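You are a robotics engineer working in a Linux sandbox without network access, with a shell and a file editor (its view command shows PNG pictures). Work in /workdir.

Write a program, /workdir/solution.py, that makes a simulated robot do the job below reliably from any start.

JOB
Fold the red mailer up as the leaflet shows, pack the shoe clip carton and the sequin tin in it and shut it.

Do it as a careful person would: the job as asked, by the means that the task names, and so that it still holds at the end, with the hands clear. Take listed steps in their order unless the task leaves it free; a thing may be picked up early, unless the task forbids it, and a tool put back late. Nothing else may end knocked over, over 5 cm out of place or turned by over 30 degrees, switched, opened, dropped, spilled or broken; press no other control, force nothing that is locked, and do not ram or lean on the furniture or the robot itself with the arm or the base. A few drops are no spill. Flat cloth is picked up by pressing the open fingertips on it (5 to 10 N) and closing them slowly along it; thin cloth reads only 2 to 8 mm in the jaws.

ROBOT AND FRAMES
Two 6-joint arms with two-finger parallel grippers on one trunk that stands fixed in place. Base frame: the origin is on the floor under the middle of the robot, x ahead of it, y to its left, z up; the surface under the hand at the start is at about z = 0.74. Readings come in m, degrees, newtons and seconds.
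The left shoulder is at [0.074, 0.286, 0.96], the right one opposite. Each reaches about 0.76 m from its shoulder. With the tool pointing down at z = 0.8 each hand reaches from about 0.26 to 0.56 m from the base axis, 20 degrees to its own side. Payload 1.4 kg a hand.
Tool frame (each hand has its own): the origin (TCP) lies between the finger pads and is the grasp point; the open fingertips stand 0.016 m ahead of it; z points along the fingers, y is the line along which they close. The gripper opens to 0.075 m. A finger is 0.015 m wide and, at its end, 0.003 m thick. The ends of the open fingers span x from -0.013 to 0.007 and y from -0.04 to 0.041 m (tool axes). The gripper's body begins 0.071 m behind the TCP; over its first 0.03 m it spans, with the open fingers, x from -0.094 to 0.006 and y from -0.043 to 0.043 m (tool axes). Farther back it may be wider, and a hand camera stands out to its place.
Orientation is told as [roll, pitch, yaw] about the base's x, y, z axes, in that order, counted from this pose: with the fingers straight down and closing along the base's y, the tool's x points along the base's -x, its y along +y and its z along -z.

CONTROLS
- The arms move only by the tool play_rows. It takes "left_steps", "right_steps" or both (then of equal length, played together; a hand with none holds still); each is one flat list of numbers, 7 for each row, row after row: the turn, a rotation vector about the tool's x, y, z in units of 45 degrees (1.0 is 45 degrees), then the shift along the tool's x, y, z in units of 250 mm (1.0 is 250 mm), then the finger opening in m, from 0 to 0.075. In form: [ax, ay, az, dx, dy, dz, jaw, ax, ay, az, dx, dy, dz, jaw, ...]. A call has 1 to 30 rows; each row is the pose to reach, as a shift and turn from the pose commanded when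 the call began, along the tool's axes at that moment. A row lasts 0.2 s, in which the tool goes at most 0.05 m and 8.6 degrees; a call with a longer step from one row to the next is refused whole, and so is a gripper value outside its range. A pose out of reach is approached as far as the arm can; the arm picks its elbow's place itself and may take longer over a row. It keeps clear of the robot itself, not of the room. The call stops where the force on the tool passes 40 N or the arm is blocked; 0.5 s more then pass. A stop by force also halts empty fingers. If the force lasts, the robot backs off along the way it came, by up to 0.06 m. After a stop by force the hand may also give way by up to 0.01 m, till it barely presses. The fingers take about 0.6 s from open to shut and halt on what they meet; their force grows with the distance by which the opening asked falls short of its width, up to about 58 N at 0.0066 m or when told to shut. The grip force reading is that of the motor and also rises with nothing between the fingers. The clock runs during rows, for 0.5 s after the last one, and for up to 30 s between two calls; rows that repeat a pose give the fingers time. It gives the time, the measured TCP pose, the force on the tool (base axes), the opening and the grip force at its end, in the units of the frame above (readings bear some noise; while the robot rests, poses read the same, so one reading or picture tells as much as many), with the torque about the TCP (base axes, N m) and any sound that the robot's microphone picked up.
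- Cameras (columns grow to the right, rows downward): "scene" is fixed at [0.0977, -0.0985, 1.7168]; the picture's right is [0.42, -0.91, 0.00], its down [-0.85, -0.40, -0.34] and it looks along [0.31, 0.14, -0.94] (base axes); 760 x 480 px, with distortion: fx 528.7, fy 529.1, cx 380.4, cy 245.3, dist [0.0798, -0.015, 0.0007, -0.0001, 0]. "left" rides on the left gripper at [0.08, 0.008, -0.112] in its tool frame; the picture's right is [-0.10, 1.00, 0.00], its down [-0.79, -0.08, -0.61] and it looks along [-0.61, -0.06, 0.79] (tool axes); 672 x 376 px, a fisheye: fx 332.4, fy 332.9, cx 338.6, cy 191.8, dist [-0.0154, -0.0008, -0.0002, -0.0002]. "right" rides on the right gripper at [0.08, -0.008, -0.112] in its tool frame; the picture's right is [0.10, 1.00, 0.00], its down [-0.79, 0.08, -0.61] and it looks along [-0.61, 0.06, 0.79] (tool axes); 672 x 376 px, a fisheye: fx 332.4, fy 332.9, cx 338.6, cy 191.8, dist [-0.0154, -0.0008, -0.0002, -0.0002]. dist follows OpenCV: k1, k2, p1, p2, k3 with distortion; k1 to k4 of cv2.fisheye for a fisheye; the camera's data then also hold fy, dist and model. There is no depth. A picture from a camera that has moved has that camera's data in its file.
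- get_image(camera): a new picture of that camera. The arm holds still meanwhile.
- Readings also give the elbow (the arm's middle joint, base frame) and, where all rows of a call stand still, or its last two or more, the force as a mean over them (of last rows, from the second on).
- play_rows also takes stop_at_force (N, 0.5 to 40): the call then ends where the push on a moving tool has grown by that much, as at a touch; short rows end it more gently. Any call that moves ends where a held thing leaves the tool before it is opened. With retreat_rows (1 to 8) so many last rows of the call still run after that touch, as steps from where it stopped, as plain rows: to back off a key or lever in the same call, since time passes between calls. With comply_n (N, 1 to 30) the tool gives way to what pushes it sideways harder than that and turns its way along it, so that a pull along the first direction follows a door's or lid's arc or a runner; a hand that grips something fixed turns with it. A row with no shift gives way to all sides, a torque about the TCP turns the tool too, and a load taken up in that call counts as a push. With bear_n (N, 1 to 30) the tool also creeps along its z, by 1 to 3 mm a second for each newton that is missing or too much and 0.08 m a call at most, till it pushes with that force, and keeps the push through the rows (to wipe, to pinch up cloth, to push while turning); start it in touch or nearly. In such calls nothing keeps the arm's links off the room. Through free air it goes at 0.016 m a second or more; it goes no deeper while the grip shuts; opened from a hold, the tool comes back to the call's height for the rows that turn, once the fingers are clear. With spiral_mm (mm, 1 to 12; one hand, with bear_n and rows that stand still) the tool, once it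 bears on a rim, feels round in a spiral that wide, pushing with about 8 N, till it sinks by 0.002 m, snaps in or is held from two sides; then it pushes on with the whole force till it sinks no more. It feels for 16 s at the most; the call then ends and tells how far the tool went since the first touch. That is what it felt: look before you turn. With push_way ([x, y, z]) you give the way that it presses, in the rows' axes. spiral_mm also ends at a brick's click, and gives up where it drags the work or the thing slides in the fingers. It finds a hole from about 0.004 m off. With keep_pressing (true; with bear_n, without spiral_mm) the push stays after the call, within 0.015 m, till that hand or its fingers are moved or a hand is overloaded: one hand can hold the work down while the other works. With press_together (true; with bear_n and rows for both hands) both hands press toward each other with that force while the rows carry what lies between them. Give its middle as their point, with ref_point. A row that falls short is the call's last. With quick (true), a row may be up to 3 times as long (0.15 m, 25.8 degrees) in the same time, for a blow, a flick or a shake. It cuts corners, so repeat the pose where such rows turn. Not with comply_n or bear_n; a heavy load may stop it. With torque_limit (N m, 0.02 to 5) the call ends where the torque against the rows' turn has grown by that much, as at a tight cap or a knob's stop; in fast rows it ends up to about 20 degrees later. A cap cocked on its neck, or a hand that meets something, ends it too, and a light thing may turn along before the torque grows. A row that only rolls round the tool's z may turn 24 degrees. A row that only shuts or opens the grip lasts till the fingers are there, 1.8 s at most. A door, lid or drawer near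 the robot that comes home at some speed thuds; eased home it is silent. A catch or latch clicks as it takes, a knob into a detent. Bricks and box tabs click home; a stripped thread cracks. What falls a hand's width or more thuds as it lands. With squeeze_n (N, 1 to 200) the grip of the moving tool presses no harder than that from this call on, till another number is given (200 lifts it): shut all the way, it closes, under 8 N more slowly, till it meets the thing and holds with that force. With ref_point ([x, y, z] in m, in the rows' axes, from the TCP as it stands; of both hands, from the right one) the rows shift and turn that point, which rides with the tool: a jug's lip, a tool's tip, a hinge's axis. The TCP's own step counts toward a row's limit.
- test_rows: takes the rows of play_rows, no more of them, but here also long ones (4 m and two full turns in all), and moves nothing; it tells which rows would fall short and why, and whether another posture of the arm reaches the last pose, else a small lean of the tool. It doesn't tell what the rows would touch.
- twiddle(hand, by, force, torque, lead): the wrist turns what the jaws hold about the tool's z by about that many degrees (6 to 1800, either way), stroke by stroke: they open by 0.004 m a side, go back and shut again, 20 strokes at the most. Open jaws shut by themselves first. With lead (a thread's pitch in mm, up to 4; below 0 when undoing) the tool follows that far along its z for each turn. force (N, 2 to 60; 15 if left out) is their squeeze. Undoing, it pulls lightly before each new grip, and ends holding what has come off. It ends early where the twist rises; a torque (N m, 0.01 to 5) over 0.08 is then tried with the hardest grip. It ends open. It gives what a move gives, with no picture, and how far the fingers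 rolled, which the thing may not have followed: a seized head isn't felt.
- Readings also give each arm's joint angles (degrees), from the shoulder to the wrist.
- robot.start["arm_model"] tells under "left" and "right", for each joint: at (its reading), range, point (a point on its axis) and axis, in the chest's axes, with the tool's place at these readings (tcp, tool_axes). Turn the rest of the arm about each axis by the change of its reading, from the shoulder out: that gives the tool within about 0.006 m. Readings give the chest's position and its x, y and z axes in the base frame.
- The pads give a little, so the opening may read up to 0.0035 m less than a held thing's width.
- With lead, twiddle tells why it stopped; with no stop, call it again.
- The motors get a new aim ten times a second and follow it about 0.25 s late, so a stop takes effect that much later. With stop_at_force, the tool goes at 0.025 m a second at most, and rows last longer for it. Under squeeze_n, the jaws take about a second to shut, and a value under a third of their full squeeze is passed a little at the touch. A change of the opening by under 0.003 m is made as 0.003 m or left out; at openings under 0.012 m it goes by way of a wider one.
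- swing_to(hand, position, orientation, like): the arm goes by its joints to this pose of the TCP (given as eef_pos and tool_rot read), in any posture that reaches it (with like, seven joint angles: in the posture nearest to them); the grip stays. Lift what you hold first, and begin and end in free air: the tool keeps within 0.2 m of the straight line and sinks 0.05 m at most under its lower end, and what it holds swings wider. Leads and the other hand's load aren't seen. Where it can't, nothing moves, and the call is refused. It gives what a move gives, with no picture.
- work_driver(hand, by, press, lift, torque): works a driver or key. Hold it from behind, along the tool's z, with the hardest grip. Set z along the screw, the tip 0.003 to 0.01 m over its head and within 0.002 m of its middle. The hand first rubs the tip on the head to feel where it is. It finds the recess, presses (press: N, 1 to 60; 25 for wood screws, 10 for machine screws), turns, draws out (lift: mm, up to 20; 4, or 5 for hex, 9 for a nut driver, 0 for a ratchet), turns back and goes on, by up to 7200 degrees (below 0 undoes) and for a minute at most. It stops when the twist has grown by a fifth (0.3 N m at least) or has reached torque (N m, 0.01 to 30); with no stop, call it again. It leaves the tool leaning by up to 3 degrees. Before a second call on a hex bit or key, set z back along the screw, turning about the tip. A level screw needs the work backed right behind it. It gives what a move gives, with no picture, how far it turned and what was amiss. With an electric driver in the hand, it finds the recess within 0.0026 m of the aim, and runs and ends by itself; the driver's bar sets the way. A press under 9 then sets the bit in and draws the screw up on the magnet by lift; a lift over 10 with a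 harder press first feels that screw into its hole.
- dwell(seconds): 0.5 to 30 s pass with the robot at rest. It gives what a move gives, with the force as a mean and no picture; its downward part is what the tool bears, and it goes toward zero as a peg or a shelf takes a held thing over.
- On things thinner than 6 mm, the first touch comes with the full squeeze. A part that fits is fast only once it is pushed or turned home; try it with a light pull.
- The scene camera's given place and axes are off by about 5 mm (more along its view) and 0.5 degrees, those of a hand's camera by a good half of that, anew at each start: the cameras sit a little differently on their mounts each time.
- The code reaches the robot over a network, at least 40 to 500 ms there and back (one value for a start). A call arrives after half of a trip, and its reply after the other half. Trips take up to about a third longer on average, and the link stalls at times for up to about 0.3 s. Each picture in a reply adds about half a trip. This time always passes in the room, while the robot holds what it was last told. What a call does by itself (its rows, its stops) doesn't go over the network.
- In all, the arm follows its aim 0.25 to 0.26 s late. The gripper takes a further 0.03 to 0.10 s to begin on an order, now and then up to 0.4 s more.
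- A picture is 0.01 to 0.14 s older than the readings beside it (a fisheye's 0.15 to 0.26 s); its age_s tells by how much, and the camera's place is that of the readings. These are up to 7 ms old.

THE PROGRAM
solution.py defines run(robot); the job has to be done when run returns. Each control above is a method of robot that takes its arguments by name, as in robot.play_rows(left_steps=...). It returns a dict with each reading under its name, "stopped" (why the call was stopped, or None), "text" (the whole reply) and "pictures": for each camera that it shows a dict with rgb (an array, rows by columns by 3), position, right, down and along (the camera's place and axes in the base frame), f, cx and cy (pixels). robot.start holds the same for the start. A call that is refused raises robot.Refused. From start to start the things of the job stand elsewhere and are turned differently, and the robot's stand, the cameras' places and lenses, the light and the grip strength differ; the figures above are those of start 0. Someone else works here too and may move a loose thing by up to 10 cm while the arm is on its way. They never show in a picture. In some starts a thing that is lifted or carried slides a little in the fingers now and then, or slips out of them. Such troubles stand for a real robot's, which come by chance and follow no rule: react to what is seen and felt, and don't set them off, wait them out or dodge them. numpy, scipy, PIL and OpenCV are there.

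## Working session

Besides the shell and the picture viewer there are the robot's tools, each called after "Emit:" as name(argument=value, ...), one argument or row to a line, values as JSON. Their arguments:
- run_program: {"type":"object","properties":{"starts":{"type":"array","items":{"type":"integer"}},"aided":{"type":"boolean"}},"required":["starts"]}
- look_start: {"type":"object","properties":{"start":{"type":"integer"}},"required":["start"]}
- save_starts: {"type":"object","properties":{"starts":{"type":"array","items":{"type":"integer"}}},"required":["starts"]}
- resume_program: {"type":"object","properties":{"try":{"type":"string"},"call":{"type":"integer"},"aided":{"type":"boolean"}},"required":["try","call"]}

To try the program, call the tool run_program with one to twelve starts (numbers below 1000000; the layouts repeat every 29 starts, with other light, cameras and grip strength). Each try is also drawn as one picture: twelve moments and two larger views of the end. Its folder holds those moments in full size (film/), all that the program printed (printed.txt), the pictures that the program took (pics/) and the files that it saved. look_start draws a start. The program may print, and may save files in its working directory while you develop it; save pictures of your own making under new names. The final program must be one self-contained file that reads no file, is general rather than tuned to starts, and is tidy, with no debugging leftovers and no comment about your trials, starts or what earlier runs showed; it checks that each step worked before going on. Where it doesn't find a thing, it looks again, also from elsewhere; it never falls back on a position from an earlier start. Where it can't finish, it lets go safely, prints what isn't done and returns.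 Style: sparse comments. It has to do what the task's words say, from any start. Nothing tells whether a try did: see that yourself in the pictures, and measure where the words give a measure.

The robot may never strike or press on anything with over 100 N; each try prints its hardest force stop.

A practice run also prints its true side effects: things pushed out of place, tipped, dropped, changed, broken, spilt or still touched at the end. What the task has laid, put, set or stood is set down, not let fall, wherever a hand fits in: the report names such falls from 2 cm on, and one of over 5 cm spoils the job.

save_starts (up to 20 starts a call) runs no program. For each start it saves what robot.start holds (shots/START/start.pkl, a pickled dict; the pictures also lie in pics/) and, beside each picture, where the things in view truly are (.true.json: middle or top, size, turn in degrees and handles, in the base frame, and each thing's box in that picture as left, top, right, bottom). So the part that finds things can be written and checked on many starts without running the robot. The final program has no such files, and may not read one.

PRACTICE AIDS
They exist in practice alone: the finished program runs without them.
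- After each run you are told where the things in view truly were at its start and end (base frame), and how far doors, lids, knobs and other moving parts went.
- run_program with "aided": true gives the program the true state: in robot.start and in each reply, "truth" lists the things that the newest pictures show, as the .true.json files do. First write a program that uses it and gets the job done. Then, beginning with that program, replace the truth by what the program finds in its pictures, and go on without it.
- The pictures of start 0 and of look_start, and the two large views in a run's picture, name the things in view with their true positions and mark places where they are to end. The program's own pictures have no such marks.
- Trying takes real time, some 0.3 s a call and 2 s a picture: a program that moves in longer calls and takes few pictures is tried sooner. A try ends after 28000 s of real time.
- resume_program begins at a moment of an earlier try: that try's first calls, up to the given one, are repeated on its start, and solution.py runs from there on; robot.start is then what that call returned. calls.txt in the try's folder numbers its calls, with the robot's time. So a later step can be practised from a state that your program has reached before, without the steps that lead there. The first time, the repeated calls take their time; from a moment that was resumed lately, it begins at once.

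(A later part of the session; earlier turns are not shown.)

```bash
cd /workdir; cat src/d_fold.py
```

```text
class Folder(Hands):
    """From the flat blank to the open box."""

    def __init__(self, robot):
        super().__init__(robot)
        self.locked = set()

    def survey(self):
        """Find the flat blank."""
        belief = self.belief
        for arm in self.arms:
            self.anchor(arm)
        for x, y, back in VANTAGES:
            self.go({arm: [self.fixed(arm, vec(x, y, 200), hand(0, back, 5), OPEN)] for arm in self.arms}, 36, hold=2)
            views = [self.shoot(arm) for arm in (None, *self.arms)]
            found = [belief.search([view], reach=100) for view in views]
            areas = [view.overlap(unfold(x[:3], x[3:])) for view, x in zip(views, found)]
            if max(areas) > 35e3:
                belief.reset(belief.PLACE, found[np.argmax(areas)][:3], [15, 15, 4])
                return
        raise Failed('the mailer is nowhere to be seen')

    def calibrate(self, *poses):
        """Learn the arms' and cameras' errors from pictures of the flat blank."""
        belief = self.belief
        x, y = np.clip(belief.place[:2], [360, -90], [440, 90])
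        for u, v, height, yaw, lean, toward in poses:
            paths = {}
            for arm in self.arms:
                w = self.fixed(arm, vec(x + u, y * arm.side + v, height), stance(yaw, lean, toward), OPEN)
                paths[arm] = [To(w.p + 10 * Z, w.R, OPEN), To(w.p, step=5)]
            self.go(paths, hold=2)
            for arm in self.arms:
                self.learn(arm)
            for view in [self.shoot(arm) for arm in self.arms]:
                belief.absorb(view)
        belief.absorb(self.shoot(None))

    def near(self, goal, by):
        return np.abs((self.belief.place - goal) * [1, 1, 3]).max() < by

    def drag(self, goal):
        """Slide the blank to another place under two fingertips."""
        def touch(arm, place):
            p = vec(place[0], place[1] * arm.side, 3) + rot(Z, place[2] * arm.side) @ (118 * Y)
            return self.fixed(arm, p, hand(-20, np.interp(p[0], [270, 380, 500], [-18, 6, 18]), 16), 0)

        def shape(arm, t):
            w, way = touch(arm, start + (goal - start) * t / length), touch(arm, goal).p - touch(arm, start).p
            return To(w.p, w.R, 0, 2.4 * way / max(np.linalg.norm(way), 10) - 6 * Z), np.eye(3), {}

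        for arm in self.arms:
            w = touch(arm, self.belief.place)
            self.travel(arm, To(w.p + 45 * Z, w.R, 0), hold=1)
        self.look(*self.arms)
        start = self.belief.place.copy()
        length = np.linalg.norm((goal - start) * [1, 1, 2])
        self.go({arm: [To(w.p + 9 * Z, w.R, step=10), To(w.p, step=4), To(load=-6 * Z)]
                 for arm in self.arms for w in [touch(arm, start)]}, hold=1)
        stops = [*np.linspace(0, length, int(length // 35) + 2), length, length]
        self.sweep({arm: partial(shape, arm) for arm in self.arms}, stops, limit=vec(2.5, 2.5, 0))
        self.go({arm: self.lift_off(arm, 40) for arm in self.arms})
        self.belief.reset(self.belief.PLACE, goal, [6, 6, 3])

    def prise_front(self, arm):
        self.prise(arm, (-51.5, 40), -X, 58.5, hand(-90), 19)
        self.expect(arm, {'front': 16})

    def lift_front(self, holder):
        """Get a finger under the front wall's edge and push the wall up."""
        pusher, R = self.other(holder), hand(-92, 23, 46)

        def shape(t):
            r, over = keyed(t, (66, 58.5, 13), (92, 44, 0))
            moment, skew = keyed(t, (14, 340, 35), (36, 300, 25), (70, 280, 8), (90, 280, -10), (108, 280, -20))
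            moment *= np.clip((t - rest) / 22, 0, 1)
            T = rot(Y, t)
            edge = vec(-51.5, 55, CARD / 2) + T @ [-r, 0, -CARD / 2]
            tip = edge + min(over, (edge[2] - 11) / -R[2, 2]) * R[:, 2]
            return To(tip + 25 * R[:, 1], R, 50, moment / r * T @ [sin(skew) / cos(skew), 0, 1]), T, {'front': t}

        self.hold(holder, 12, 15, hand(-30, -16, 38), 0, 20)
        rest = self.angle(pusher, 'front')
        w, = unloaded(shape, rest)
        self.travel(pusher, To(w.p + [0, 10, 45], R, OPEN), hold=2)
        self.look(pusher)
        self.go({pusher: [To(w.p + [-11, 0, 22], jaw=50), To(w.p + [-10, 0, 0], step=5)]})
        self.settle(pusher)
        self.sweep({pusher: shape}, beyond(rest, 25, 38, 55, 72, 86, 98), limit=1.5)
        self.go({pusher: unloaded(shape, 90, 72, 48)}, 12)
        self.expect(holder, {'front': 50})
        self.go({pusher: [behind(self.aim(pusher), 50)], holder: self.lift_off(holder)})

    def prise_wing(self, arm):
        self.prise(arm, (170, 77.2), Y, 49.3, hand(0, 34, 0), 16)
        self.expect(arm, {'left wing': 16})

    def lift_back(self, lifter):
        """Get a finger under the wing and raise the back wall by the lid."""
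        holder, rest = self.other(lifter), self.angle(lifter, 'back')

        def shape(t):
            r, v, sweep, toe, jaw, moment = keyed(
                t, (0, 114, 92, -17, -21, 75, 340), (12, 111, 78, -12, -22, 75, 340), (30, 106, 60, -2, -23, 75, 340),
                (45, 104, 58, 8, -19, 70, 320), (70, 104, 58, 20, -6, 50, 270), (90, 104, 58, 24, 4, 40, 270))
            T = rot(Y, -t)
            R = aimed(slant(T, sweep, toe), -rot(Y, -min(t, 21 + 0.7 * t))[:, 2])
            tip = np.maximum(vec(51.5, v, CARD / 2) + T @ [r, 0, -CARD / 2], [-99, 0, 3])
            moment *= np.clip((t - rest) / 12, 0, 1)
            return To(tip - jaw / 2 * R[:, 1], R, jaw, moment / r * T[:, 2]), T, {'back': t}

        def beside(t):
            w, = unloaded(shape, t)
            return To(w.p - (1.3 * t + 62) * w.R[:, 2] * [1, 1, min(t / 20, 1)], w.R, w.jaw)

        self.hold(holder, -3, 45, hand(-92, 2, 24), 0, 20)
        start = max(rest - 12, 0)
        w = beside(start)
        self.travel(lifter, To(w.p + 25 * Z, w.R, w.jaw))
        self.go({lifter: [To(w.p + 5 * Z)]}, 8)
        self.settle(lifter)
        self.go({lifter: [w, *unloaded(shape, start)]}, 8)
        self.sweep({lifter: shape}, beyond(start, 15, 35, 55, 78), limit=1.5)
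        self.wait(2)
        self.expect(holder, {'back': 38})
        self.go({lifter: unloaded(shape, 70, 55, 42, 30) + [beside(30)]}, 16)
        self.go({holder: self.lift_off(holder)})

    def bend(self, wall, arm):
        """Take a wall by its ear and bend it well over. The hand bears straight down, so nothing slides."""
        name, (ahead, end) = 'left %s ear' % wall, (1, 142) if wall == 'back' else (-1, 150)
        rest, ear = self.angle(arm, wall), self.angle(arm, name)

        def shape(t, moment=0, push=9, toe=None):
            toe = np.interp(t, [40, 55, 90, 120, 140, 150], [24, 14, 0, -8, -18, -26]) if toe is None else toe
            T = rot(Y, -ahead * t) @ rot(X, toe)
            tip = vec(51.5 * ahead, 85, CARD / 2) + T @ [28 * ahead, 26, 0]
            couple = np.cross(vec(51.5 * ahead, 70, 0) - tip, -push * Z) - ahead * moment * Y
            return To(tip, T @ rot(Y, 90 * ahead) @ hand(-90, 0, 54), load=np.r_[-push * Z, couple])

        w, at = shape(rest), shape(rest, toe=ear).p
        self.travel(arm, behind(To(at, w.R, 40), 55))
        self.go({arm: [To(at)]}, 10, hold=1)
        self.settle(arm, within=2)
        self.demand(1 < self.shut(arm, 50) < 6, 'the ear is not between the fingers')
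        self.go({arm: [w]}, 6)
        for angles in np.linspace(rest + 8, 100, 6), np.linspace(108, end, 5):
            self.go({arm: [shape(t, np.interp(t, [rest, rest + 25, 130, 142], [0, 290, 290, 400])) for t in angles]}, 8)
        self.wait(3)
        self.go({arm: [shape(t, (t - end + 62) * 3.5) for t in np.linspace(end - 10, end - 60, 6)]}, 12)
        self.expect(arm, {wall: end - 64, name: 0, **({'left wing': 1} if wall == 'back' else {})})
        self.release(arm)

    def grip_front(self, arm):
        lean = max(90 - self.angle(arm, 'front'), 0)
        at = vec(-51.5 - 46 * sin(lean), 38, 46)
        self.travel(arm, To(at + 34 * Z, hand(-90, lean, 54), 45))
        self.go({arm: [To(at)]}, 12, hold=1)
        self.settle(arm)
        self.demand(self.shut(arm, 25) < 6, 'the front wall is not between the fingers')

    def carry(self, arm, goal):
        """Slide the mailer to another place by the wall in the hand."""
        w = self.aim(arm)
        self.belief.reset(self.belief.PLACE, goal, [4, 4, 2])
        self.go({arm: [To(w.p + Z, w.R, load=0 * Z)]}, 8, hold=1)
        self.go({arm: [To(w.p, load=-3 * Z)]}, 8, hold=1)

    def release(self, arm, jaw=35):
        self.go({arm: [To(load=0 * Z), To(jaw=jaw), To(), To(), behind(self.aim(arm), 45)]}, 15)

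    def shift(self, goal, arm):
        self.grip_front(arm)
        self.carry(arm, goal)
        self.release(arm)

    def ear(self, arm, wall):
        name, ahead = 'left %s ear' % wall, 1 if wall == 'back' else -1
        upright, rest = self.angle(arm, wall), self.angle(arm, name)
        ends = min(upright + 6, 88)
        stances = {'back': [(0, 0, 0, 57), (25, -10, 26, 56), (45, -40, 40, 48), (65, -72, 38, 48), (90, -82, 30, 48)],
                   'front': [(0, -90, 11, 43), (90, -90, 6, 47), (145, -90, -8, 48)]}[wall]

        def shape(t, farther=0):
            # A push near the bottom edge turns the ear and leaves its wall standing.
            lean, height = keyed(t, (0, upright, 67), (50, ends, 70), (100, upright, 72), (146, upright - 3, 70))
            moment = np.interp(t - rest, [0, 15, 35, 80], [0, 60, 80, 80])
            return against(name, (height * ahead, 120 + farther), hand(*keyed(t, *stances)),
                           {wall: lean, name: t}, moment)

        w, T, _ = shape(rest)
        w = To(w.p - 8 * T[:, 2], w.R, 0)
        self.travel(arm, behind(w, 35))
        self.go({arm: [w]}, 10)
        self.sweep({arm: shape}, beyond(rest, 30, 60, 90, 120, 146), limit=1)
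        self.wait(2)
        back = unloaded(lambda t: shape(t, 3), 135, 120, 100, 78)
        self.expect(arm, {name: 80})
        self.go({arm: back + [To(back[-1].p + 20 * Y), behind(To(back[-1].p + 20 * Y, back[-1].R), 20)]}, 14)

    def ears(self, arm):
        holder = self.other(arm)
        self.grip_front(holder)
        self.carry(holder, BOX_PLACE)
        for wall in 'back', 'front':
            if self.angle(arm, 'left %s ear' % wall) < EAR_IN:
                self.park(arm)
                self.look(arm, doubtful=['back'])
                self.ear(arm, wall)
        self.park(arm)
        self.release(holder)

    def prise_side(self, arm):
        self.prise(arm, (-28, 147.3), Y, 64.1, hand(0, 18, 0), 18)
        self.expect(arm, {'left inner': 17})

    def steady(self, arm):
        """Hold the mailer down by its back ear. Returns the waypoints that then set the back wall upright."""
        def shape(t, ear=90):
            T = rot(Y, 90 - t)
            at = vec(51.5, 85, CARD / 2) + T @ [-28 * sin(ear), 28 * cos(ear), 32]
            moment = np.interp(t, [rest, 88], [0, 130])
            return To(at, T @ hand(0, 42, 0), load=np.r_[-8 * Z, (8 * (51.5 - at[0]) - moment) * Y])

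        rest = min(self.angle(arm, 'back'), 87)
        w = shape(rest, self.angle(arm, 'left back ear'))
        self.travel(arm, behind(To(w.p, w.R, 36), 45))
        self.go({arm: [To(w.p)]}, 12, hold=1)
        self.demand(1 < self.shut(arm, 35) < 12, 'the ear is not between the fingers')
        self.go({arm: [To(load=-4 * Z), shape(rest) if arm.width < 6 else To(load=-7 * Z)]}, 8)
        return [shape(t) for t in np.linspace(rest, 88, 4)[1:]] if arm.width < 6 else [To()]

    def flap(self, outer, top, inner, reach):
        """A point on the outside of the inner wall, the wall's axes (normal last) and the angles."""
        angles = {'left outer': outer, 'left top': top, 'left inner': inner}
        return *outside('left inner', (-18, 154.1 + reach), angles), angles

    def raise_side(self, arm):
        rest = [self.angle(arm, 'left ' + name) for name in ('outer', 'top', 'inner')]

        def shape(t):
            bend = np.interp(t, [0, 30], [0, 11])
            tip, T, angles = self.flap(rest[0] + t, rest[1] + bend, rest[2] + bend, 38)
            R = hand(0, 0, np.interp(t, [0, 40, 80], [69, 62, 52]))
            return To(tip - 25 * R[:, 1], R, 50, np.interp(t, [0, 30], [0, 2]) * T[:, 2]), T, angles

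        self.hold(self.other(arm), -6, 34, hand(-90, 10, 14), 0, 14)
        R = hand(0, 0, 69)
        self.travel(arm, To(vec(-18, 222, 25) - 25 * R[:, 1], R, 50))
        self.go({arm: [To(vec(-18, 222, 8) - 25 * R[:, 1])]}, 6)
        self.settle(arm)
        self.go({arm: [To(vec(-18, 220, 3.3) - 25 * R[:, 1]), To(vec(-18, 192, 3.8) - 25 * R[:, 1])]}, 6)
        self.sweep({arm: shape}, [0, 15, 35, 60, 80], limit=1)
        back = unloaded(shape, 65, 50, 35, 20)
        self.expect(arm, {'left outer': 35, 'left top': rest[1] + 2, 'left inner': rest[2] + 2}, 6)
        self.go({arm: back + [behind(back[-1], 35)]}, 16)
        self.go({self.other(arm): self.lift_off(self.other(arm), 30)})

    def stand_side(self, arm):
        """Where the flap is bent over already, the outer finger stands the wall up and the other passes over the flap."""
        rest = self.angle(arm, 'left outer')

        def shape(t):
            outer, out, jaw = keyed(t, (20, 20, 69, OPEN), (45, 45, 53, OPEN), (65, 65, 38, OPEN), (90, 90, 38, 68),
                                    (115, 90, 34, 50))
            angles, R = {'left outer': outer}, hand(0, 22, out)
            tip, T = outside('left outer', (-14, 138), angles)
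            return To(tip - jaw / 2 * R[:, 1], R, jaw, np.interp(t - rest, [0, 40], [0, 3.8]) * T[:, 2]), T, angles

        w, T, _ = shape(rest)
        w = To(w.p - 8 * T[:, 2], w.R, OPEN)
        self.travel(arm, behind(w, 40))
        self.go({arm: [w]}, 10)
        self.sweep({arm: shape}, beyond(rest, 65, 90, 115), limit=1)

    def roll_side(self, arm, upright):
        rest = [self.angle(arm, 'left ' + name) for name in ('outer', 'top', 'inner')]
        bent = min(rest[1] + rest[2], 60)
        start = rest[0] + bent

        def shape(t):
            outer = np.interp(t, [start, start + 50, 115 + bent], [rest[0], rest[0] + 28, 90]) if t < 180 else 90
            fold = t - outer
            tip, T, angles = self.flap(outer, fold / 2, fold / 2, 37)
            out, back = keyed(t, (60, 52, 10), (130, 50, 18), (155, 30, 22), (180, 18, 24), (210, 7, 24), (260, 0, 24))
            R = hand(0, back, out)
            tip = tip + np.interp(t, [150, 220], [3, 0]) * R[:, 1] + 6 * sin(back) * max(0, -T[2, 2]) * Z
            jaw = np.clip((91 - tip[1]) / R[1, 1], 12, 50) if t > 180 else 50
            push = np.interp(t, [start, start + 50], [0, 2]) + np.interp(t - bent, [115, 145], [0, 2.5])
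            return To(tip + jaw / 2 * R[:, 1], R, jaw, push * T[:, 2] if t < 180 else -4 * Z), T, angles

        if bent < 60:
            w, T, _ = shape(start)
            self.travel(arm, To(w.p - 22 * T[:, 2], w.R, 50))
            self.sweep({arm: shape}, [start, start + 25] + [t for t in range(105, 186, 20) if t > start + 35], limit=1.5)
        else:
            self.stand_side(arm)
        self.sweep({arm: shape}, [185, 205], limit=0)
        self.go({self.other(arm): upright}, 8, hold=1)
        self.expect(arm, {'back': 88})
        self.sweep({arm: shape}, [205, 230, 260], limit=0, sliding=True)

    def pinch_side(self, arm):
        """Squeeze the double wall together and stroke the inner wall down, so that its tab drops into the slot."""
        at = vec(-12, 81, 22)
        self.go({arm: [To(at, hand(0, 24), 18, 0 * Z)]}, 6, hold=1, sliding=True)
        self.go({arm: [To(jaw=8.8)]}, hold=3, sliding=True, squeeze_n=200)
        self.demand(arm.width < 12, 'the inner wall does not go home')
        for push in 6, 11, 16, 21:
            self.go({arm: [To(at - push / 3 * Z, load=-push * Z)]}, hold=2, sliding=True)
            if arm.pose()[0][2] < TABLE + 10:
                break
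        self.go({arm: [To(load=-2 * Z), To(), To(jaw=14), To(), To(jaw=40, load=0 * Z), To(), behind(To(at, hand(0, 24)), 55)]}, 15)
        self.expect(arm, {'left outer': 90, 'left top': 80, 'left inner': 99, 'left front ear': 90, 'left back ear': 90}, 1)

    def click_side(self, arm):
        """Press on the top of the double wall until its tab clicks into the slot."""
        self.travel(arm, To(vec(-4, 82, 82), hand(-90, 10, 18), 0))
        self.go({arm: [To(vec(-4, 82, 70))]}, 6)
        self.settle(arm)
        self.go({arm: [To(vec(-4, 82, 62))]}, 4)
        for push in 6, 11, 15, 19, 23:
            self.go({arm: [To(load=-push * Z)]}, hold=2)
            if 'click' in self.heard:
                self.locked.add(arm)
                break
        self.go({arm: self.lift_off(arm, 30)})

    def lock_side(self, arm):
        holder = self.other(arm)
        upright = self.steady(holder)
        self.heard = ''
        if self.angle(arm, 'left outer') < 80:
            self.roll_side(arm, upright)
            self.pinch_side(arm)
            self.park(arm)
            self.look(arm, None, doubtful=['left top'])
        else:
            self.go({holder: upright}, 8, hold=1)
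        if self.angle(arm, 'left outer') > 80:
            self.click_side(arm)
            self.park(arm)
        self.release(holder)
```

```bash
cd /workdir; cat src/c_job.py src/e_pack.py src/f_run.py
```

```text
# Work on the mailer is written for the left arm in the mailer's own axes (u, v, height above
# the table) and mirrored for the right arm, so v always grows toward the arm's own side.
BLANK_PLACE = np.array([394.0, 0, 17])
FRONT_PLACE = np.array([434.0, 0, 3])
BACK_PLACE = np.array([421.0, 0, 11])
BOX_PLACE = np.array([432.0, 0, 0])
SIDE_PLACES = BOX_PLACE, BOX_PLACE + 42 * Y
CLOSING_PLACE = np.array([412.0, 0, 25])
VANTAGES = [(340, 240, 10), (410, 330, 0), (350, 150, 18), (330, 400, 18)]
WIDTHS = {'carton': 47, 'tin': 52}
EAR_IN = 68


def vec(*parts):
    return np.array(parts, float)


def sin(degrees):
    return np.sin(np.radians(degrees))


def cos(degrees):
    return np.cos(np.radians(degrees))


def keyed(t, *rows):
    rows = np.array(rows, float)
    return [np.interp(t, rows[:, 0], column) for column in rows.T[1:]]


def hand(yaw, back=0.0, out=0.0):
    """Tool axes, the wrist leaning back toward the robot and out toward the arm's own side."""
    return rot(Y, -back) @ rot(X, -out) @ stance(yaw)


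def rod(lean, bearing):
    return stance(bearing - 90, lean, bearing)


def slant(T, sweep, toe):
    """A way in from the side, swept toward the crease of a panel with the axes T and toed in toward it."""
    return T @ [-cos(toe) * sin(sweep), -cos(toe) * cos(sweep), sin(toe)]


def behind(w, by):
    return To(w.p - by * w.R[:, 2], w.R, w.jaw)


def unloaded(shape, *stops):
    return [To(w.p, w.R, w.jaw, 0 * Z) for w in (shape(t)[0] for t in stops)]


def beyond(rest, *stops):
    return [rest] + [t for t in stops if t > rest + 8]


def outside(name, point, angles):
    """A point on the outer face of a panel, and the panel's axes (normal last, pointing inward)."""
    T, t = unfold((0, 0, 0), [angles.get(crease, 0) for crease in CREASES])[name]
    return T @ [*point, -CARD / 2] + t - TABLE * Z, T


def against(name, point, R, angles, moment):
    """Shut fingers on the outside of a panel, turning it about its crease."""
    panel = PANELS[name]
    p, T = outside(name, point, angles)
    f = np.linspace(0, 1, 60)[:, None, None]
    skin = np.concatenate([(h[:4] * (1 - f) + h[4:8] * f).reshape(-1, 3) for h in hand_hulls(p, R, 0, 1)[3:]])
    skin = (skin - p) @ T + [*point, 0]
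    over = (skin @ panel.normals.T < (panel.outline * panel.normals).sum(1)).all(1)
    lever = np.linalg.norm(np.cross(panel.axis, [*point, 0] - panel.pivot))
    return To(p - T[:, 2] * skin[over, 2].max(), R, 0, moment / lever * T[:, 2]), T, angles


class Hands(Rig):
    """Moves in the mailer's axes."""

    def __init__(self, robot):
        super().__init__(robot)
        self.belief = Belief(self.arms)
        self.spots = {}
        self.stops = 0

    def other(self, arm):
        return self.arms[arm is self.left]

    def axes(self, arm):
        return rot(Z, self.belief.place[2]) * [1, arm.side, 1]

    def world(self, arm, w):
        B, origin = self.axes(arm), np.r_[self.belief.place[:2], TABLE]
        return To(None if w.p is None else origin + B @ w.p, None if w.R is None else B @ w.R * [1, arm.side, 1], w.jaw,
                  None if w.load is None else np.r_[B @ w.load[:3], arm.side * B @ w.load[3:]], w.step)

    def aim(self, arm):
        B, origin = self.axes(arm), np.r_[self.belief.place[:2], TABLE]
        return To(B.T @ (arm.aim[0] - origin), B.T @ arm.aim[1] * [1, arm.side, 1])

    def fixed(self, arm, p, R, jaw=None):
        """A waypoint that is tied to the table, not to the mailer (mirrored all the same)."""
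        turn = self.axes(arm).T * [1, arm.side, 1]
        return To(turn @ p - self.axes(arm).T @ [*self.belief.place[:2], 0], turn @ R, jaw)

    def crease(self, arm, name):
        return CREASES.index(name.replace('left', arm.name) if arm else name)

    def angle(self, arm, name):
        return self.belief.angles[self.crease(arm, name)]

    def expect(self, arm, angles, spread=3.0):
        for name, angle in angles.items():
            self.belief.reset([self.belief.ANGLES.start + self.crease(arm, name)], angle, spread)

    def demand(self, condition, trouble):
        if not condition:
            raise Failed(trouble)

    def go(self, paths, step=30.0, hold=0, sliding=False, **options):
        """Where card is meant to slide between the fingers, the stop that this may cause is no failure."""
        paths = {arm: [self.world(arm, w) for w in path] for arm, path in paths.items()}
        whole = self.move(paths, step, hold, **options)
        self.stops += not whole
        self.demand(whole or sliding, 'a move was cut short')

    def room(self, arm, postures, jaws):
        """For each posture, the least gap between the arm and everything else."""
        other = self.other(arm)
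        read = np.array([arm.balls(q, jaw) for q, jaw in zip(postures, jaws)])
        P = np.array([arm.balls(q, jaw, True) for q, jaw in zip(postures, jaws)])
        x, y, z = np.moveaxis(P, -1, 0)
        beside = cdist(read.reshape(-1, 3), other.balls(other.q, other.width)) - BALLS[:, 5]
        trunk = read[..., 0] - np.where(np.abs(read[..., 1]) < 140, 184, 170) + 999 * (BALLS[:, 0] == 3)
        gaps = [z - TABLE, trunk, beside.min(1).reshape(x.shape) - 10,
                np.maximum(z - TABLE - 260, 665 - x), np.max([z - TABLE - 100, 400 + y, 490 - x], 0)]
        for name, (R, t) in unfold(self.belief.place, self.belief.angles).items():
            panel, local = PANELS[name], (P - t) @ R
            beyond = (local @ panel.normals.T - (panel.outline * panel.normals).sum(1)).max(-1)
            gaps.append(np.hypot(beyond.clip(0), local[..., 2]) - CARD / 2)
        for spot in self.spots.values():
            gaps.append(np.maximum(np.hypot(x - spot[0], y - spot[1]) - 45, z - TABLE - 20))
        return (np.min(gaps, 0) - BALLS[:, 5]).min(1)

    def route(self, arm, goal, jaw):
        """Postures and openings that lead to a goal with room to spare."""
        ends, jaws = (arm.q, goal), (arm.jaw, jaw)
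        tight, tips = self.room(arm, ends, jaws), [arm.pose(q) for q in ends]
        random, best = np.random.default_rng(0), (-np.inf,)
        for attempt in range(150):
            size = min(attempt, 25) * 6
            stops = [ends[0]]
            for q, (p, R) in zip(ends, tips):
                shift = random.uniform([-0.5, -0.3, 0, 0], [0.5, 1, 1, 0.7]) * size
                via = arm.solve(p + shift[:3] * [1, arm.side, 1] - shift[3] * R[:, 2], R, q)[0]
                stops.append(via + random.normal(0, size / 1000, 6) * (attempt % 2))
            stops = np.clip(stops + [goal], arm.limits[:, 0] + 0.05, arm.limits[:, 1] - 0.05)
            legs = [np.linspace(a, b, int(np.ceil((np.abs(b - a) / [0.05, 0.05, 0.05, 0.1, 0.1, 0.12]).max())) + 1)[1:]
                    for a, b in zip(stops, stops[1:])]
            path = np.concatenate(legs + [[goal]])
            openings = np.where(np.arange(len(path)) < len(legs[0]) + len(legs[1]) // 2, *jaws)
            far = cdist([arm.forward(q)[0] for q in path], [arm.forward(q)[0] for q in ends])
            spare = (self.room(arm, path, openings) - (tight - 2 + far / 5).min(1).clip(None, 24)).min()
            best = max(best, (spare, -attempt, path, openings))
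            if best[0] > -attempt / 20:
                break
        self.demand(best[0] > -12, 'no free way for the %s arm' % arm.name)
        return best[2:]

    def travel(self, arm, w, hold=0):
        if arm.adrift or np.linalg.norm(arm.pose()[0] - arm.aim[0]) > 15:
            self.anchor(arm)
        w = self.world(arm, w)
        goal, miss = arm.solve(w.p, w.R, HOME)
        self.demand(miss < 25, 'a place is out of the %s arm\'s reach' % arm.name)
        path = [To(*arm.pose(q), jaw) for q, jaw in zip(*self.route(arm, goal, arm.jaw if w.jaw is None else w.jaw))]
        arm.slack = arm.usual
        self.demand(self.move({arm: path}, 36, hold), 'a move was cut short')

    def hold(self, arm, u, v, R, jaw, push):
        """Press the card down on the table."""
        self.travel(arm, To(vec(u, v, 25), R, jaw))
        self.go({arm: [To(vec(u, v, 10), step=8), To(vec(u, v, 3), step=4), To(load=-push * Z / 2), To(load=-push * Z)]}, hold=1)

    def lift_off(self, arm, height=20.0):
        """Waypoints that take a hand up from where it presses."""
        p = self.aim(arm).p
        return [To(load=0 * Z), To(p + 8 * Z, step=8), To(p + height * Z)]

    def park(self, *arms):
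        for arm in arms or self.arms:
            self.travel(arm, self.fixed(arm, vec(390, 265, 135), hand(-10, 8, 24), 0), hold=1)

    def withdraw(self):
        """Let go and draw the hands back, the one that holds the mailer down last."""
        for arm in sorted(self.arms, key=lambda arm: -arm.load[2]):
            p, R = arm.pose()
            if arm.load.any() or self.room(arm, [arm.q], [arm.width])[0] < 15:
                jaw = min(arm.width + 20, OPEN) if arm.width > arm.jaw + 1.5 else arm.jaw
                self.move({arm: [To(p, R, load=0 * Z), To(jaw=jaw), To(), To(), To(p - 45 * R[:, 2] + 8 * Z)]}, 12)
            self.anchor(arm)

    def recover(self, failure):
        print('Backing off: %s.' % failure)
        self.withdraw()

    def shoot(self, arm):
        """A picture from a hand's camera or, for None, from the scene camera."""
        name = arm.name if arm else 'scene'
        view = View(self.robot.get_image(camera=name)['pictures'][name], arm)
        self.belief.prepare(view)
        return view

    def see(self, arms, doubtful):
        doubtful = [CREASES[self.crease(arms[0], name)] for name in doubtful]
        return self.belief.fit([self.shoot(arm) for arm in arms], doubtful)

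    def look(self, *arms, doubtful=()):
        before = self.belief.place.copy()
        self.demand(self.see(arms, doubtful), 'the mailer does not look as it should')
        self.demand(np.abs((self.belief.place - before) * [1, 1, 3]).max() < 35, 'the mailer has moved')

    def inspect(self, arm, doubtful=()):
        """Look at the mailer from both sides and, where it does not fit, once more from higher up."""
        cameras = arm, self.other(arm), None
        self.park(*cameras[:2])
        if not self.see(cameras, doubtful):
            for other in self.arms:
                self.travel(other, self.fixed(other, vec(340, 220, 230), hand(-25, 10, 15), 0), hold=1)
            self.demand(self.see(cameras, [*doubtful, 'front', 'back', 'lid']), 'the mailer cannot be made out')

    def repeat(self, step, arm, done, doubtful=(), tries=3):
        """Do a step until the pictures show that it has worked."""
        self.stops = 0
        for _ in range(tries):
            if done():
                return
            try:
                step(arm)
            except Failed as failure:
                self.recover(failure)
            self.inspect(arm, doubtful)
        self.demand(done(), 'it did not work in %d tries' % tries)

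    def shut(self, arm, squeeze):
        self.go({arm: [To(jaw=0)]}, hold=5, squeeze_n=squeeze)
        for _ in range(4):
            width = arm.width
            self.wait()
            if width - arm.width < 0.5:
                break
        return arm.width

    def sweep(self, shapes, stops, limit=2.0, **options):
        """Follow panels round their creases; what the fingertips lag behind is made up by a harder push."""
        extra = {arm: np.zeros(3) for arm in shapes}
        for start, end in zip(stops, stops[1:]):
            paths = {arm: [] for arm in shapes}
            for arm, shape in shapes.items():
                for t in np.linspace(start, end, int(abs(end - start) // 8) + 2)[1:]:
                    w, T, _ = shape(t)
                    w.load[:3] += T @ extra[arm]
                    paths[arm].append(w)
            self.go(paths, 10, **options)
            for arm, shape in shapes.items():
                extra[arm] = np.clip(extra[arm] + 0.7 * (self.axes(arm) @ shape(end)[1]).T @ arm.lacking(), -limit, limit)

    def prise(self, arm, crease, way, length, R, push):
        """Pin the card at a crease with one finger, catch the flap's edge with the other and roll the hand to lift it."""
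        def rolled(angle, width):
            T = rot(np.cross(way, Z), angle)
            half = width / 2 * T @ way
            pin = vec(*crease, CARD + 6 * abs(R[2, 0])) - np.clip(width - length, 0, 5) * way
            return To(pin + half, T @ R, load=np.r_[-push * Z, np.cross(half, push * Z) * (1 if angle > 0 else 0.2)])

        wide, push = min(length + 11, OPEN), push * 0.87 ** self.stops
        w = rolled(-2, wide)
        self.travel(arm, To(w.p + 45 * Z, w.R, OPEN))
        self.go({arm: [To(w.p + 30 * Z, step=12)]}, hold=2)
        self.look(arm)
        self.go({arm: [To(w.p + 7 * Z, w.R, wide)]}, 6)
        self.settle(arm)
        self.go({arm: [To(w.p, step=4), w]}, hold=1)
        self.go({arm: [To(rolled(-2, length + 5).p, jaw=length - 7)]}, hold=5, squeeze_n=26)
        for angles in [7], [14], [21, 28, 35]:
            self.go({arm: [rolled(angle, max(arm.width + 3, length)) for angle in angles]}, 5)
        self.wait(3)
        w = rolled(35, length)
        self.go({arm: [To(load=w.load / 4), To(jaw=min(length + 4, OPEN), load=0 * Z), To(),
                       To(w.p - 15 * w.R[:, 2], step=8), To(w.p - 15 * w.R[:, 2] + 20 * Z)]})


class Packer(Folder):
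    """From the open box to the shut one."""

    def __init__(self, robot):
        super().__init__(robot)
        self.carried = None

    def withdraw(self):
        """An item that is still in a hand is put back on the table first."""
        carried, self.carried = self.carried, None
        if carried:
            arm, name, lean = carried
            self.wait(1)
            p, berth = self.aim(arm).p, self.grip_at(arm, self.berth(arm), 0, 0).p
            height = 105 if p[2] > 40 or abs(p[1]) < 110 else p[2]
            if arm.width > WIDTHS[name] - 6:
                with suppress(Failed):
                    self.go({arm: [To(vec(*p[:2], height)), To(vec(*berth[:2], height))]}, 15)
                    self.set_down(arm, name, lean)
        super().withdraw()

    def find(self, name, first=0):
        """Look for an item from one place after another."""
        for x, y, back in np.roll(VANTAGES, -first, 0):
            for arm in self.arms:
                self.travel(arm, self.fixed(arm, vec(x, y, 200), hand(0, back, 5), 0), hold=1)
            for cameras in self.arms, [None]:
                score, *spot = max(self.shoot(arm).spot(name, (430, 0), 560) for arm in cameras)
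                if score > 0.33:
                    return vec(*spot)
        raise Failed('the %s is nowhere to be seen' % name)

    def grip_at(self, arm, spot, yaw, lean):
        return self.fixed(arm, vec(spot[0], spot[1] * arm.side, 4 + 5 * abs(sin(lean))), rot(Z, yaw) @ hand(0, lean), OPEN)

    def ease(self, arm, w):
        """How comfortable a waypoint is for the arm."""
        w = self.world(arm, w)
        q, miss = arm.solve(w.p, w.R, HOME)
        margin = np.degrees(np.minimum(q - arm.limits[:, 0], arm.limits[:, 1] - q)).min()
        room = self.room(arm, [arm.solve(w.p + 25 * Z, w.R, q)[0]], [w.jaw])[0]
        return min(margin, 18) + min(np.degrees(q[2]), 70) + min(room, 15) + 8 * w.R[1, 0] * arm.side - 10 * miss

    def take(self, name, leans):
        """Grip an item and lift it a little."""
        for attempt in range(5):
            spot = self.spots.pop(name) if name in self.spots else self.find(name, attempt)
            arm = self.left if spot[1] > 0 else self.right
            yaws = (-70, -40, 0) if name == 'tin' else wrap(spot[2] * arm.side + vec(0, 180))
            yaw, lean = max(((yaw, lean) for yaw in yaws for lean in leans),
                            key=lambda way: self.ease(arm, self.grip_at(arm, spot, *way)) - abs(way[1] - leans[0]) / 4)
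            w = self.grip_at(arm, spot, yaw, lean)
            self.travel(arm, To(w.p + 50 * Z, w.R, OPEN), hold=2)
            score, *seen = self.shoot(arm).spot(name, spot, 130)
            turn = 0 if name == 'tin' else wrap(2 * (seen[2] * arm.side - yaw)) / 2
            if score > 0.33:
                self.spots[name] = vec(*seen)
                if np.linalg.norm(seen[:2] - spot[:2]) < 25 and abs(turn) < 13:
                    break
        else:
            raise Failed('the %s is not where it seemed to be' % name)
        w = self.grip_at(arm, seen, yaw + turn, lean)
        self.go({arm: [To(w.p + 24 * Z, w.R)]}, 10)
        self.settle(arm, within=2)
        self.go({arm: [w]}, 8, hold=1)
        self.settle(arm, within=2)
        del self.spots[name]
        self.demand(abs(self.shut(arm, 20 if name == 'tin' else 14) - WIDTHS[name]) < 5, 'the %s is not between the fingers' % name)
        self.carried = arm, name, lean
        self.go({arm: [To(w.p + 10 * Z, step=8), To(w.p + 22 * Z)]})
        return self.carried

    def berth(self, arm):
        """A place for an item beside the room that the folding takes."""
        poses = unfold(self.belief.place, self.belief.angles)
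        edge = max((PANELS[name].outline @ R[1] * arm.side).max() + t[1] * arm.side for name, (R, t) in poses.items())
        return vec(410, max(385, edge + 62) * arm.side)

    def set_down(self, arm, name, lean):
        spot = self.berth(arm)
        w = self.grip_at(arm, spot, -40, lean)
        self.go({arm: [To(w.p + 22 * Z, w.R)]}, 20)
        self.settle(arm, within=3)
        self.go({arm: [To(w.p + Z)]}, 8, hold=1)
        self.carried = None
        self.go({arm: [To(jaw=OPEN), To(), To(), To(w.p + 20 * Z, step=10), To(w.p + 50 * Z)]}, hold=1)
        score, *seen = self.shoot(arm).spot(name, spot, 130)
        self.demand(score > 0.33, 'the %s is not where it was set down' % name)
        self.spots[name] = vec(*seen)

    def set_aside(self, name):
        for _ in range(5):
            try:
                if name not in self.spots:
                    self.spots[name] = self.find(name)
                x, y, _ = self.spots[name]
                if abs(y) > 365 and abs(x - 410) < 40:
                    return
                self.set_down(*self.take(name, (0, 15, -15, 30, -30)))
            except Failed as failure:
                self.recover(failure)
        raise Failed('the %s cannot be set aside' % name)

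    def put_in(self, arm, name, lean, floor):
        R = hand(-90, 13, lean)
        p = vec(10, 0, floor + 11 + 5 * abs(sin(lean)))
        self.go({arm: [To(vec(-5, 215, 40), R), To(vec(-10, 170, 100)), To(vec(-10, 0, 100))]}, 24)
        self.go({arm: [To(vec(2, 0, 76))]}, 10)
        self.settle(arm)
        self.demand(arm.width > 30, 'the %s has slipped' % name)
        self.go({arm: [To(p)]}, 8, hold=1)
        self.settle(arm, within=2)
        self.carried = None
        self.go({arm: [To(jaw=arm.width + 9), To(), To(), To(p + [-4, 0, 30], step=8), To(vec(-8, 0, 105))]}, 15, hold=1)

    def inside(self, spot):
        return (np.abs(rot(Z, -self.belief.place[2])[:2, :2] @ (spot[:2] - self.belief.place[:2])) < [45, 72]).all()

    def pack(self, name, floor):
        for _ in range(4):
            try:
                arm, _, lean = self.take(name, (15, 0, 30))
                self.put_in(arm, name, lean, floor)
                score, *seen = self.shoot(arm).spot(name, self.belief.place, 100, floor)
                self.park(arm)
                if score > 0.2 and self.inside(vec(*seen)):
                    return
            except Failed as failure:
                self.recover(failure)
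            self.inspect(self.left)
            self.spots[name] = self.find(name)
            if self.inside(self.spots[name]):
                del self.spots[name]
                return
        raise Failed('the %s does not get into the mailer' % name)

    def hold_front(self, arm, place):
        """Have the other hand bring the box to a place and hold it down there."""
        holder = self.other(arm)
        self.grip_front(holder)
        self.carry(holder, place)
        self.go({holder: [To(load=-10 * Z)]})
        self.look(arm)

    def wing(self, arm):
        name = 'left wing'
        self.hold_front(arm, (417, 0, 0))
        rest, back, lid = (self.angle(arm, n) for n in (name, 'back', 'lid'))
        stances = (0, -90, 0, 62), (60, -90, 10, 62), (120, -90, 35, 58), (165, -90, 48, 41)

        def shape(t):
            moment = np.interp(t - rest, [0, 15, 35, 80], [0, 110, 160, 170])
            give = np.interp(t, [0, 30, 90, 160, 180], [0, 6, 2, -6, -8])
            return against(name, (162, 77.2 + 38), hand(*keyed(t, *stances)),
                           {'back': back, 'lid': lid + give, name: t}, moment)

        w, T, _ = shape(rest)
        w = To(w.p - 10 * T[:, 2], w.R, 0)
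        self.travel(arm, behind(w, 35))
        self.go({arm: [w]}, 10)
        self.sweep({arm: shape}, beyond(rest, 30, 60, 90, 120, 145, 165, 180), limit=1.5)
        self.wait(2)
        back = unloaded(shape, 150, 130, 110, 88)
        self.expect(arm, {name: 93})
        self.go({arm: back + [To(back[-1].p + 20 * Y), behind(To(back[-1].p + 20 * Y, back[-1].R), 20)]}, 14)
        self.park(arm)
        self.release(self.other(arm))

    def tuck(self, arm):
        """Take the tuck flap by its faces and turn it about its crease while the lid gives way backward."""
        self.hold_front(arm, (440, 0, 0))
        back, lid, rest = (self.angle(arm, name) for name in ('back', 'lid', 'tuck'))

        def shape(t):
            tuck, lean, on_tuck, on_lid = keyed(
                t, (0, rest, lid, 0, 0), (14, rest + 14, lid, 260, 0), (45, 45, -6, 270, 150), (70, 70, -16, 280, 250),
                (124, 124, -47, 280, 280), (160, 95, -22, 0, 0), (185, 72, -8, 0, 0), (200, 58, 6, -60, -150))
            angles = {'back': back, 'lid': lean, 'tuck': tuck}
            tip, T = outside('tuck', (234, 9), angles)
            push = (on_tuck + on_lid) / 100 * vec(cos(lean), 0, sin(lean))
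            R = hand(-90, back + lean + tuck - 90, 38)
            return To(tip + CARD / 2 * T[:, 2], R, 0, np.r_[push, np.cross(T @ [-24, 0, 0], push) - on_tuck * Y]), T, angles

        w, = unloaded(shape, 0)
        self.travel(arm, To(w.p + 42 * Z + 20 * Y, w.R, 40))
        self.go({arm: [To(w.p)]}, 12, hold=1)
        self.settle(arm)
        self.demand(self.shut(arm, 45) < 6, 'the tuck flap is not between the fingers')
        self.sweep({arm: shape}, [0, 20, 45, 70, 97, 124])
        self.wait(2)
        self.sweep({arm: shape}, [124, 185, 200], limit=0)
        self.expect(arm, {'tuck': 60, 'lid': -1}, 5)
        p = self.aim(arm).p
        self.go({arm: [To(jaw=30, load=0 * Z), To(), To(), To(p + [5, 25, 10]), To(p + [10, 100, 14])]}, 15)
        self.park(arm)
        self.carry(self.other(arm), CLOSING_PLACE)
        self.release(self.other(arm))

    def close(self, front):
        """One hand bends the tuck flap in from the front while the other brings the lid down from behind."""
        rear = self.other(front)
        lid, tuck = self.angle(front, 'lid'), self.angle(front, 'tuck')

        def angles(t):
            least, bent = keyed(t, (0, lid, tuck), (8, lid + 5, max(tuck + 10, 76)), (16, lid + 12, max(tuck + 15, 87)),
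                                (32, 25, 99), (48, 42, 114), (64, 56, 118), (80, 67, 112))
            return {'back': 90, 'lid': max(least, lid + min(t, 8) / 2), 'tuck': bent}

        def on_tuck(t):
            reach, lean, moment = keyed(t, (0, 32, 18, 0), (8, 33, 18, 30), (16, 34, 20, 75), (32, 35, 24, 155),
                                        (48, 36, 28, 230), (64, 35, 31, 250), (80, 24, 32, 170))
            return against('tuck', (210 + reach, 0), hand(-68, lean, 30), angles(t), moment)

        def on_lid(t):
            reach, lean, moment = keyed(t, (16, 48, -30, 0), (32, 39, -25, 50), (48, 32, -20, 170), (64, 32, -16, 230),
                                        (80, 32, -16, 250))
            return against('lid', (110.2 + reach, 0), hand(-20, lean, 45), angles(t), moment)

        behind_lid, = unloaded(on_lid, 16)
        self.travel(rear, To(behind_lid.p + [36, 10, 15], behind_lid.R, 0))
        w, T, _ = on_tuck(0)
        self.travel(front, To(w.p - 28 * T[:, 2], w.R, 0))
        self.go({front: [To(w.p - 10 * T[:, 2])], rear: [To(behind_lid.p + 22 * X)]}, 8)
        self.settle(front, rear, within=2)
        self.sweep({front: on_tuck}, [0, 0, 8, 16], limit=1.5)
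        self.go({rear: [behind_lid]}, 8)
        self.sweep({front: on_tuck, rear: on_lid}, range(16, 81, 8), limit=2.5)
        self.expect(front, {'lid': 75, 'tuck': 100})
        p = self.aim(front).p
        self.go({front: [To(p + [-8, 0, 4], load=0 * Z), To(p + [-10, 8, 45], hand(-68, 24, 30)), To(vec(-32, 12, 112))]}, 8)
        self.go({front: [To(vec(-32, 12, 80), load=-2 * Z)]}, 8)
        self.go({rear: [To(load=0 * Z), To(self.aim(rear).p + [12, 5, 25])]}, 12)
        self.go({front: [To(vec(-34, 12, 63), load=-4 * Z), To(load=-7 * Z), To(load=-10 * Z)]}, 6, hold=2)
        self.wait(2)
        self.expect(front, {'lid': 91, 'tuck': 88})
        self.go({front: self.lift_off(front, 50)})


class Job(Packer):
    def prepare(self):
        self.survey()
        self.calibrate((20, 130, 120, 0, 10, 90), (60, 120, 90, 30, 35, 110), (-20, 110, 60, -30, 45, 80),
                       (-40, 135, 70, -85, 5, 90))
        for name in WIDTHS:
            self.set_aside(name)
        self.inspect(self.left)
        self.bring(BLANK_PLACE, self.left)
        self.calibrate((40, 130, 50, -10, 25, 170), (50, 125, 80, 20, 35, 110), (-20, 115, 55, -45, 45, 80),
                       (-40, 135, 60, -85, 5, 90))
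        self.park()

    def bring(self, place, arm):
        """Slide the mailer to a place, by the front wall once that stands."""
        step = partial(self.shift, place) if self.angle(arm, 'front') > 74 else lambda arm: self.drag(place)
        self.repeat(step, arm, lambda: self.near(place, 14), tries=4)

    def work(self, place, step, arm, done, doubtful, tries=3):
        """Repeat a step with the mailer at its place each time."""
        def placed(arm):
            self.bring(place, self.other(arm))
            if not done():
                step(arm)

        self.repeat(placed, arm, done, doubtful, tries)

    def raise_walls(self):
        def until(place, step, arm, name, least, *others, tries=3):
            self.work(place, step, arm, lambda: self.angle(arm, name) > least, [name, *others], tries)

        left, right = self.arms
        until(BLANK_PLACE, self.prise_front, left, 'front', 8, tries=4)
        until(BLANK_PLACE, self.lift_front, left, 'front', 40)
        until(BLANK_PLACE, self.prise_wing, left, 'left wing', 8, tries=4)
        until(BLANK_PLACE, self.lift_back, left, 'back', 31, 'left wing')
        until(FRONT_PLACE, partial(self.bend, 'front'), right, 'front', 78, 'left front ear', 'right front ear')
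        until(BACK_PLACE, partial(self.bend, 'back'), left, 'back', 66, 'left back ear', 'left wing')

    def turn_ears_in(self):
        names = 'left back ear', 'left front ear'
        for arm in self.arms:
            self.repeat(self.ears, arm, lambda: min(self.angle(arm, name) for name in names) > EAR_IN,
                        ['front', 'back', *names])

    def fold_sides(self):
        names = 'left outer', 'left top', 'left inner'
        for arm, place in zip(self.arms, SIDE_PLACES):
            self.work(place, self.prise_side, arm, lambda: sum(self.angle(arm, name) for name in names) > 9, names[2:], 4)
            self.work(place, self.raise_side, arm, lambda: self.angle(arm, names[0]) > 22, names[::2])
            self.work(place, self.lock_side, arm, lambda: arm in self.locked, ['left top', 'back'], 4)

    def pack_items(self):
        self.bring(BOX_PLACE, self.right)
        self.pack('carton', CARD)
        self.inspect(self.left)
        self.pack('tin', CARD + 17)
        self.inspect(self.left)

    def bend_flaps(self):
        for arm in self.arms:
            self.repeat(self.wing, arm, lambda: self.angle(arm, 'left wing') > 78, ['lid', 'left wing'])
        self.repeat(self.tuck, self.left, lambda: self.angle(self.left, 'tuck') > 42, ['lid', 'tuck'])

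    def shut_lid(self):
        self.bring(CLOSING_PLACE, self.right)
        self.repeat(self.close, self.right, lambda: self.angle(self.right, 'lid') > 84, ['lid'])

    def give_up(self):
        try:
            self.withdraw()
            self.park()
        except (Failed, self.robot.Refused) as failure:
            print('The hands stay where they are: %s.' % failure)

    def stages(self):
        return [('laying the blank out', self.prepare), ('raising the front and back walls', self.raise_walls),
                ('turning the ears in', self.turn_ears_in), ('folding the side walls', self.fold_sides),
                ('packing the carton and the tin', self.pack_items), ('bending the wings and the tuck flap', self.bend_flaps),
                ('shutting the lid', self.shut_lid)]


def run(robot):
    job = Job(robot)
    stages = job.stages()
    try:
        while stages:
            stages[0][1]()
            del stages[0]
    except (Failed, robot.Refused) as failure:
        print('Stopped: %s. Not done: %s.' % (failure, '; '.join(name for name, _ in stages)))
        job.give_up()
    else:
        print('The mailer is folded, packed and shut.')
```

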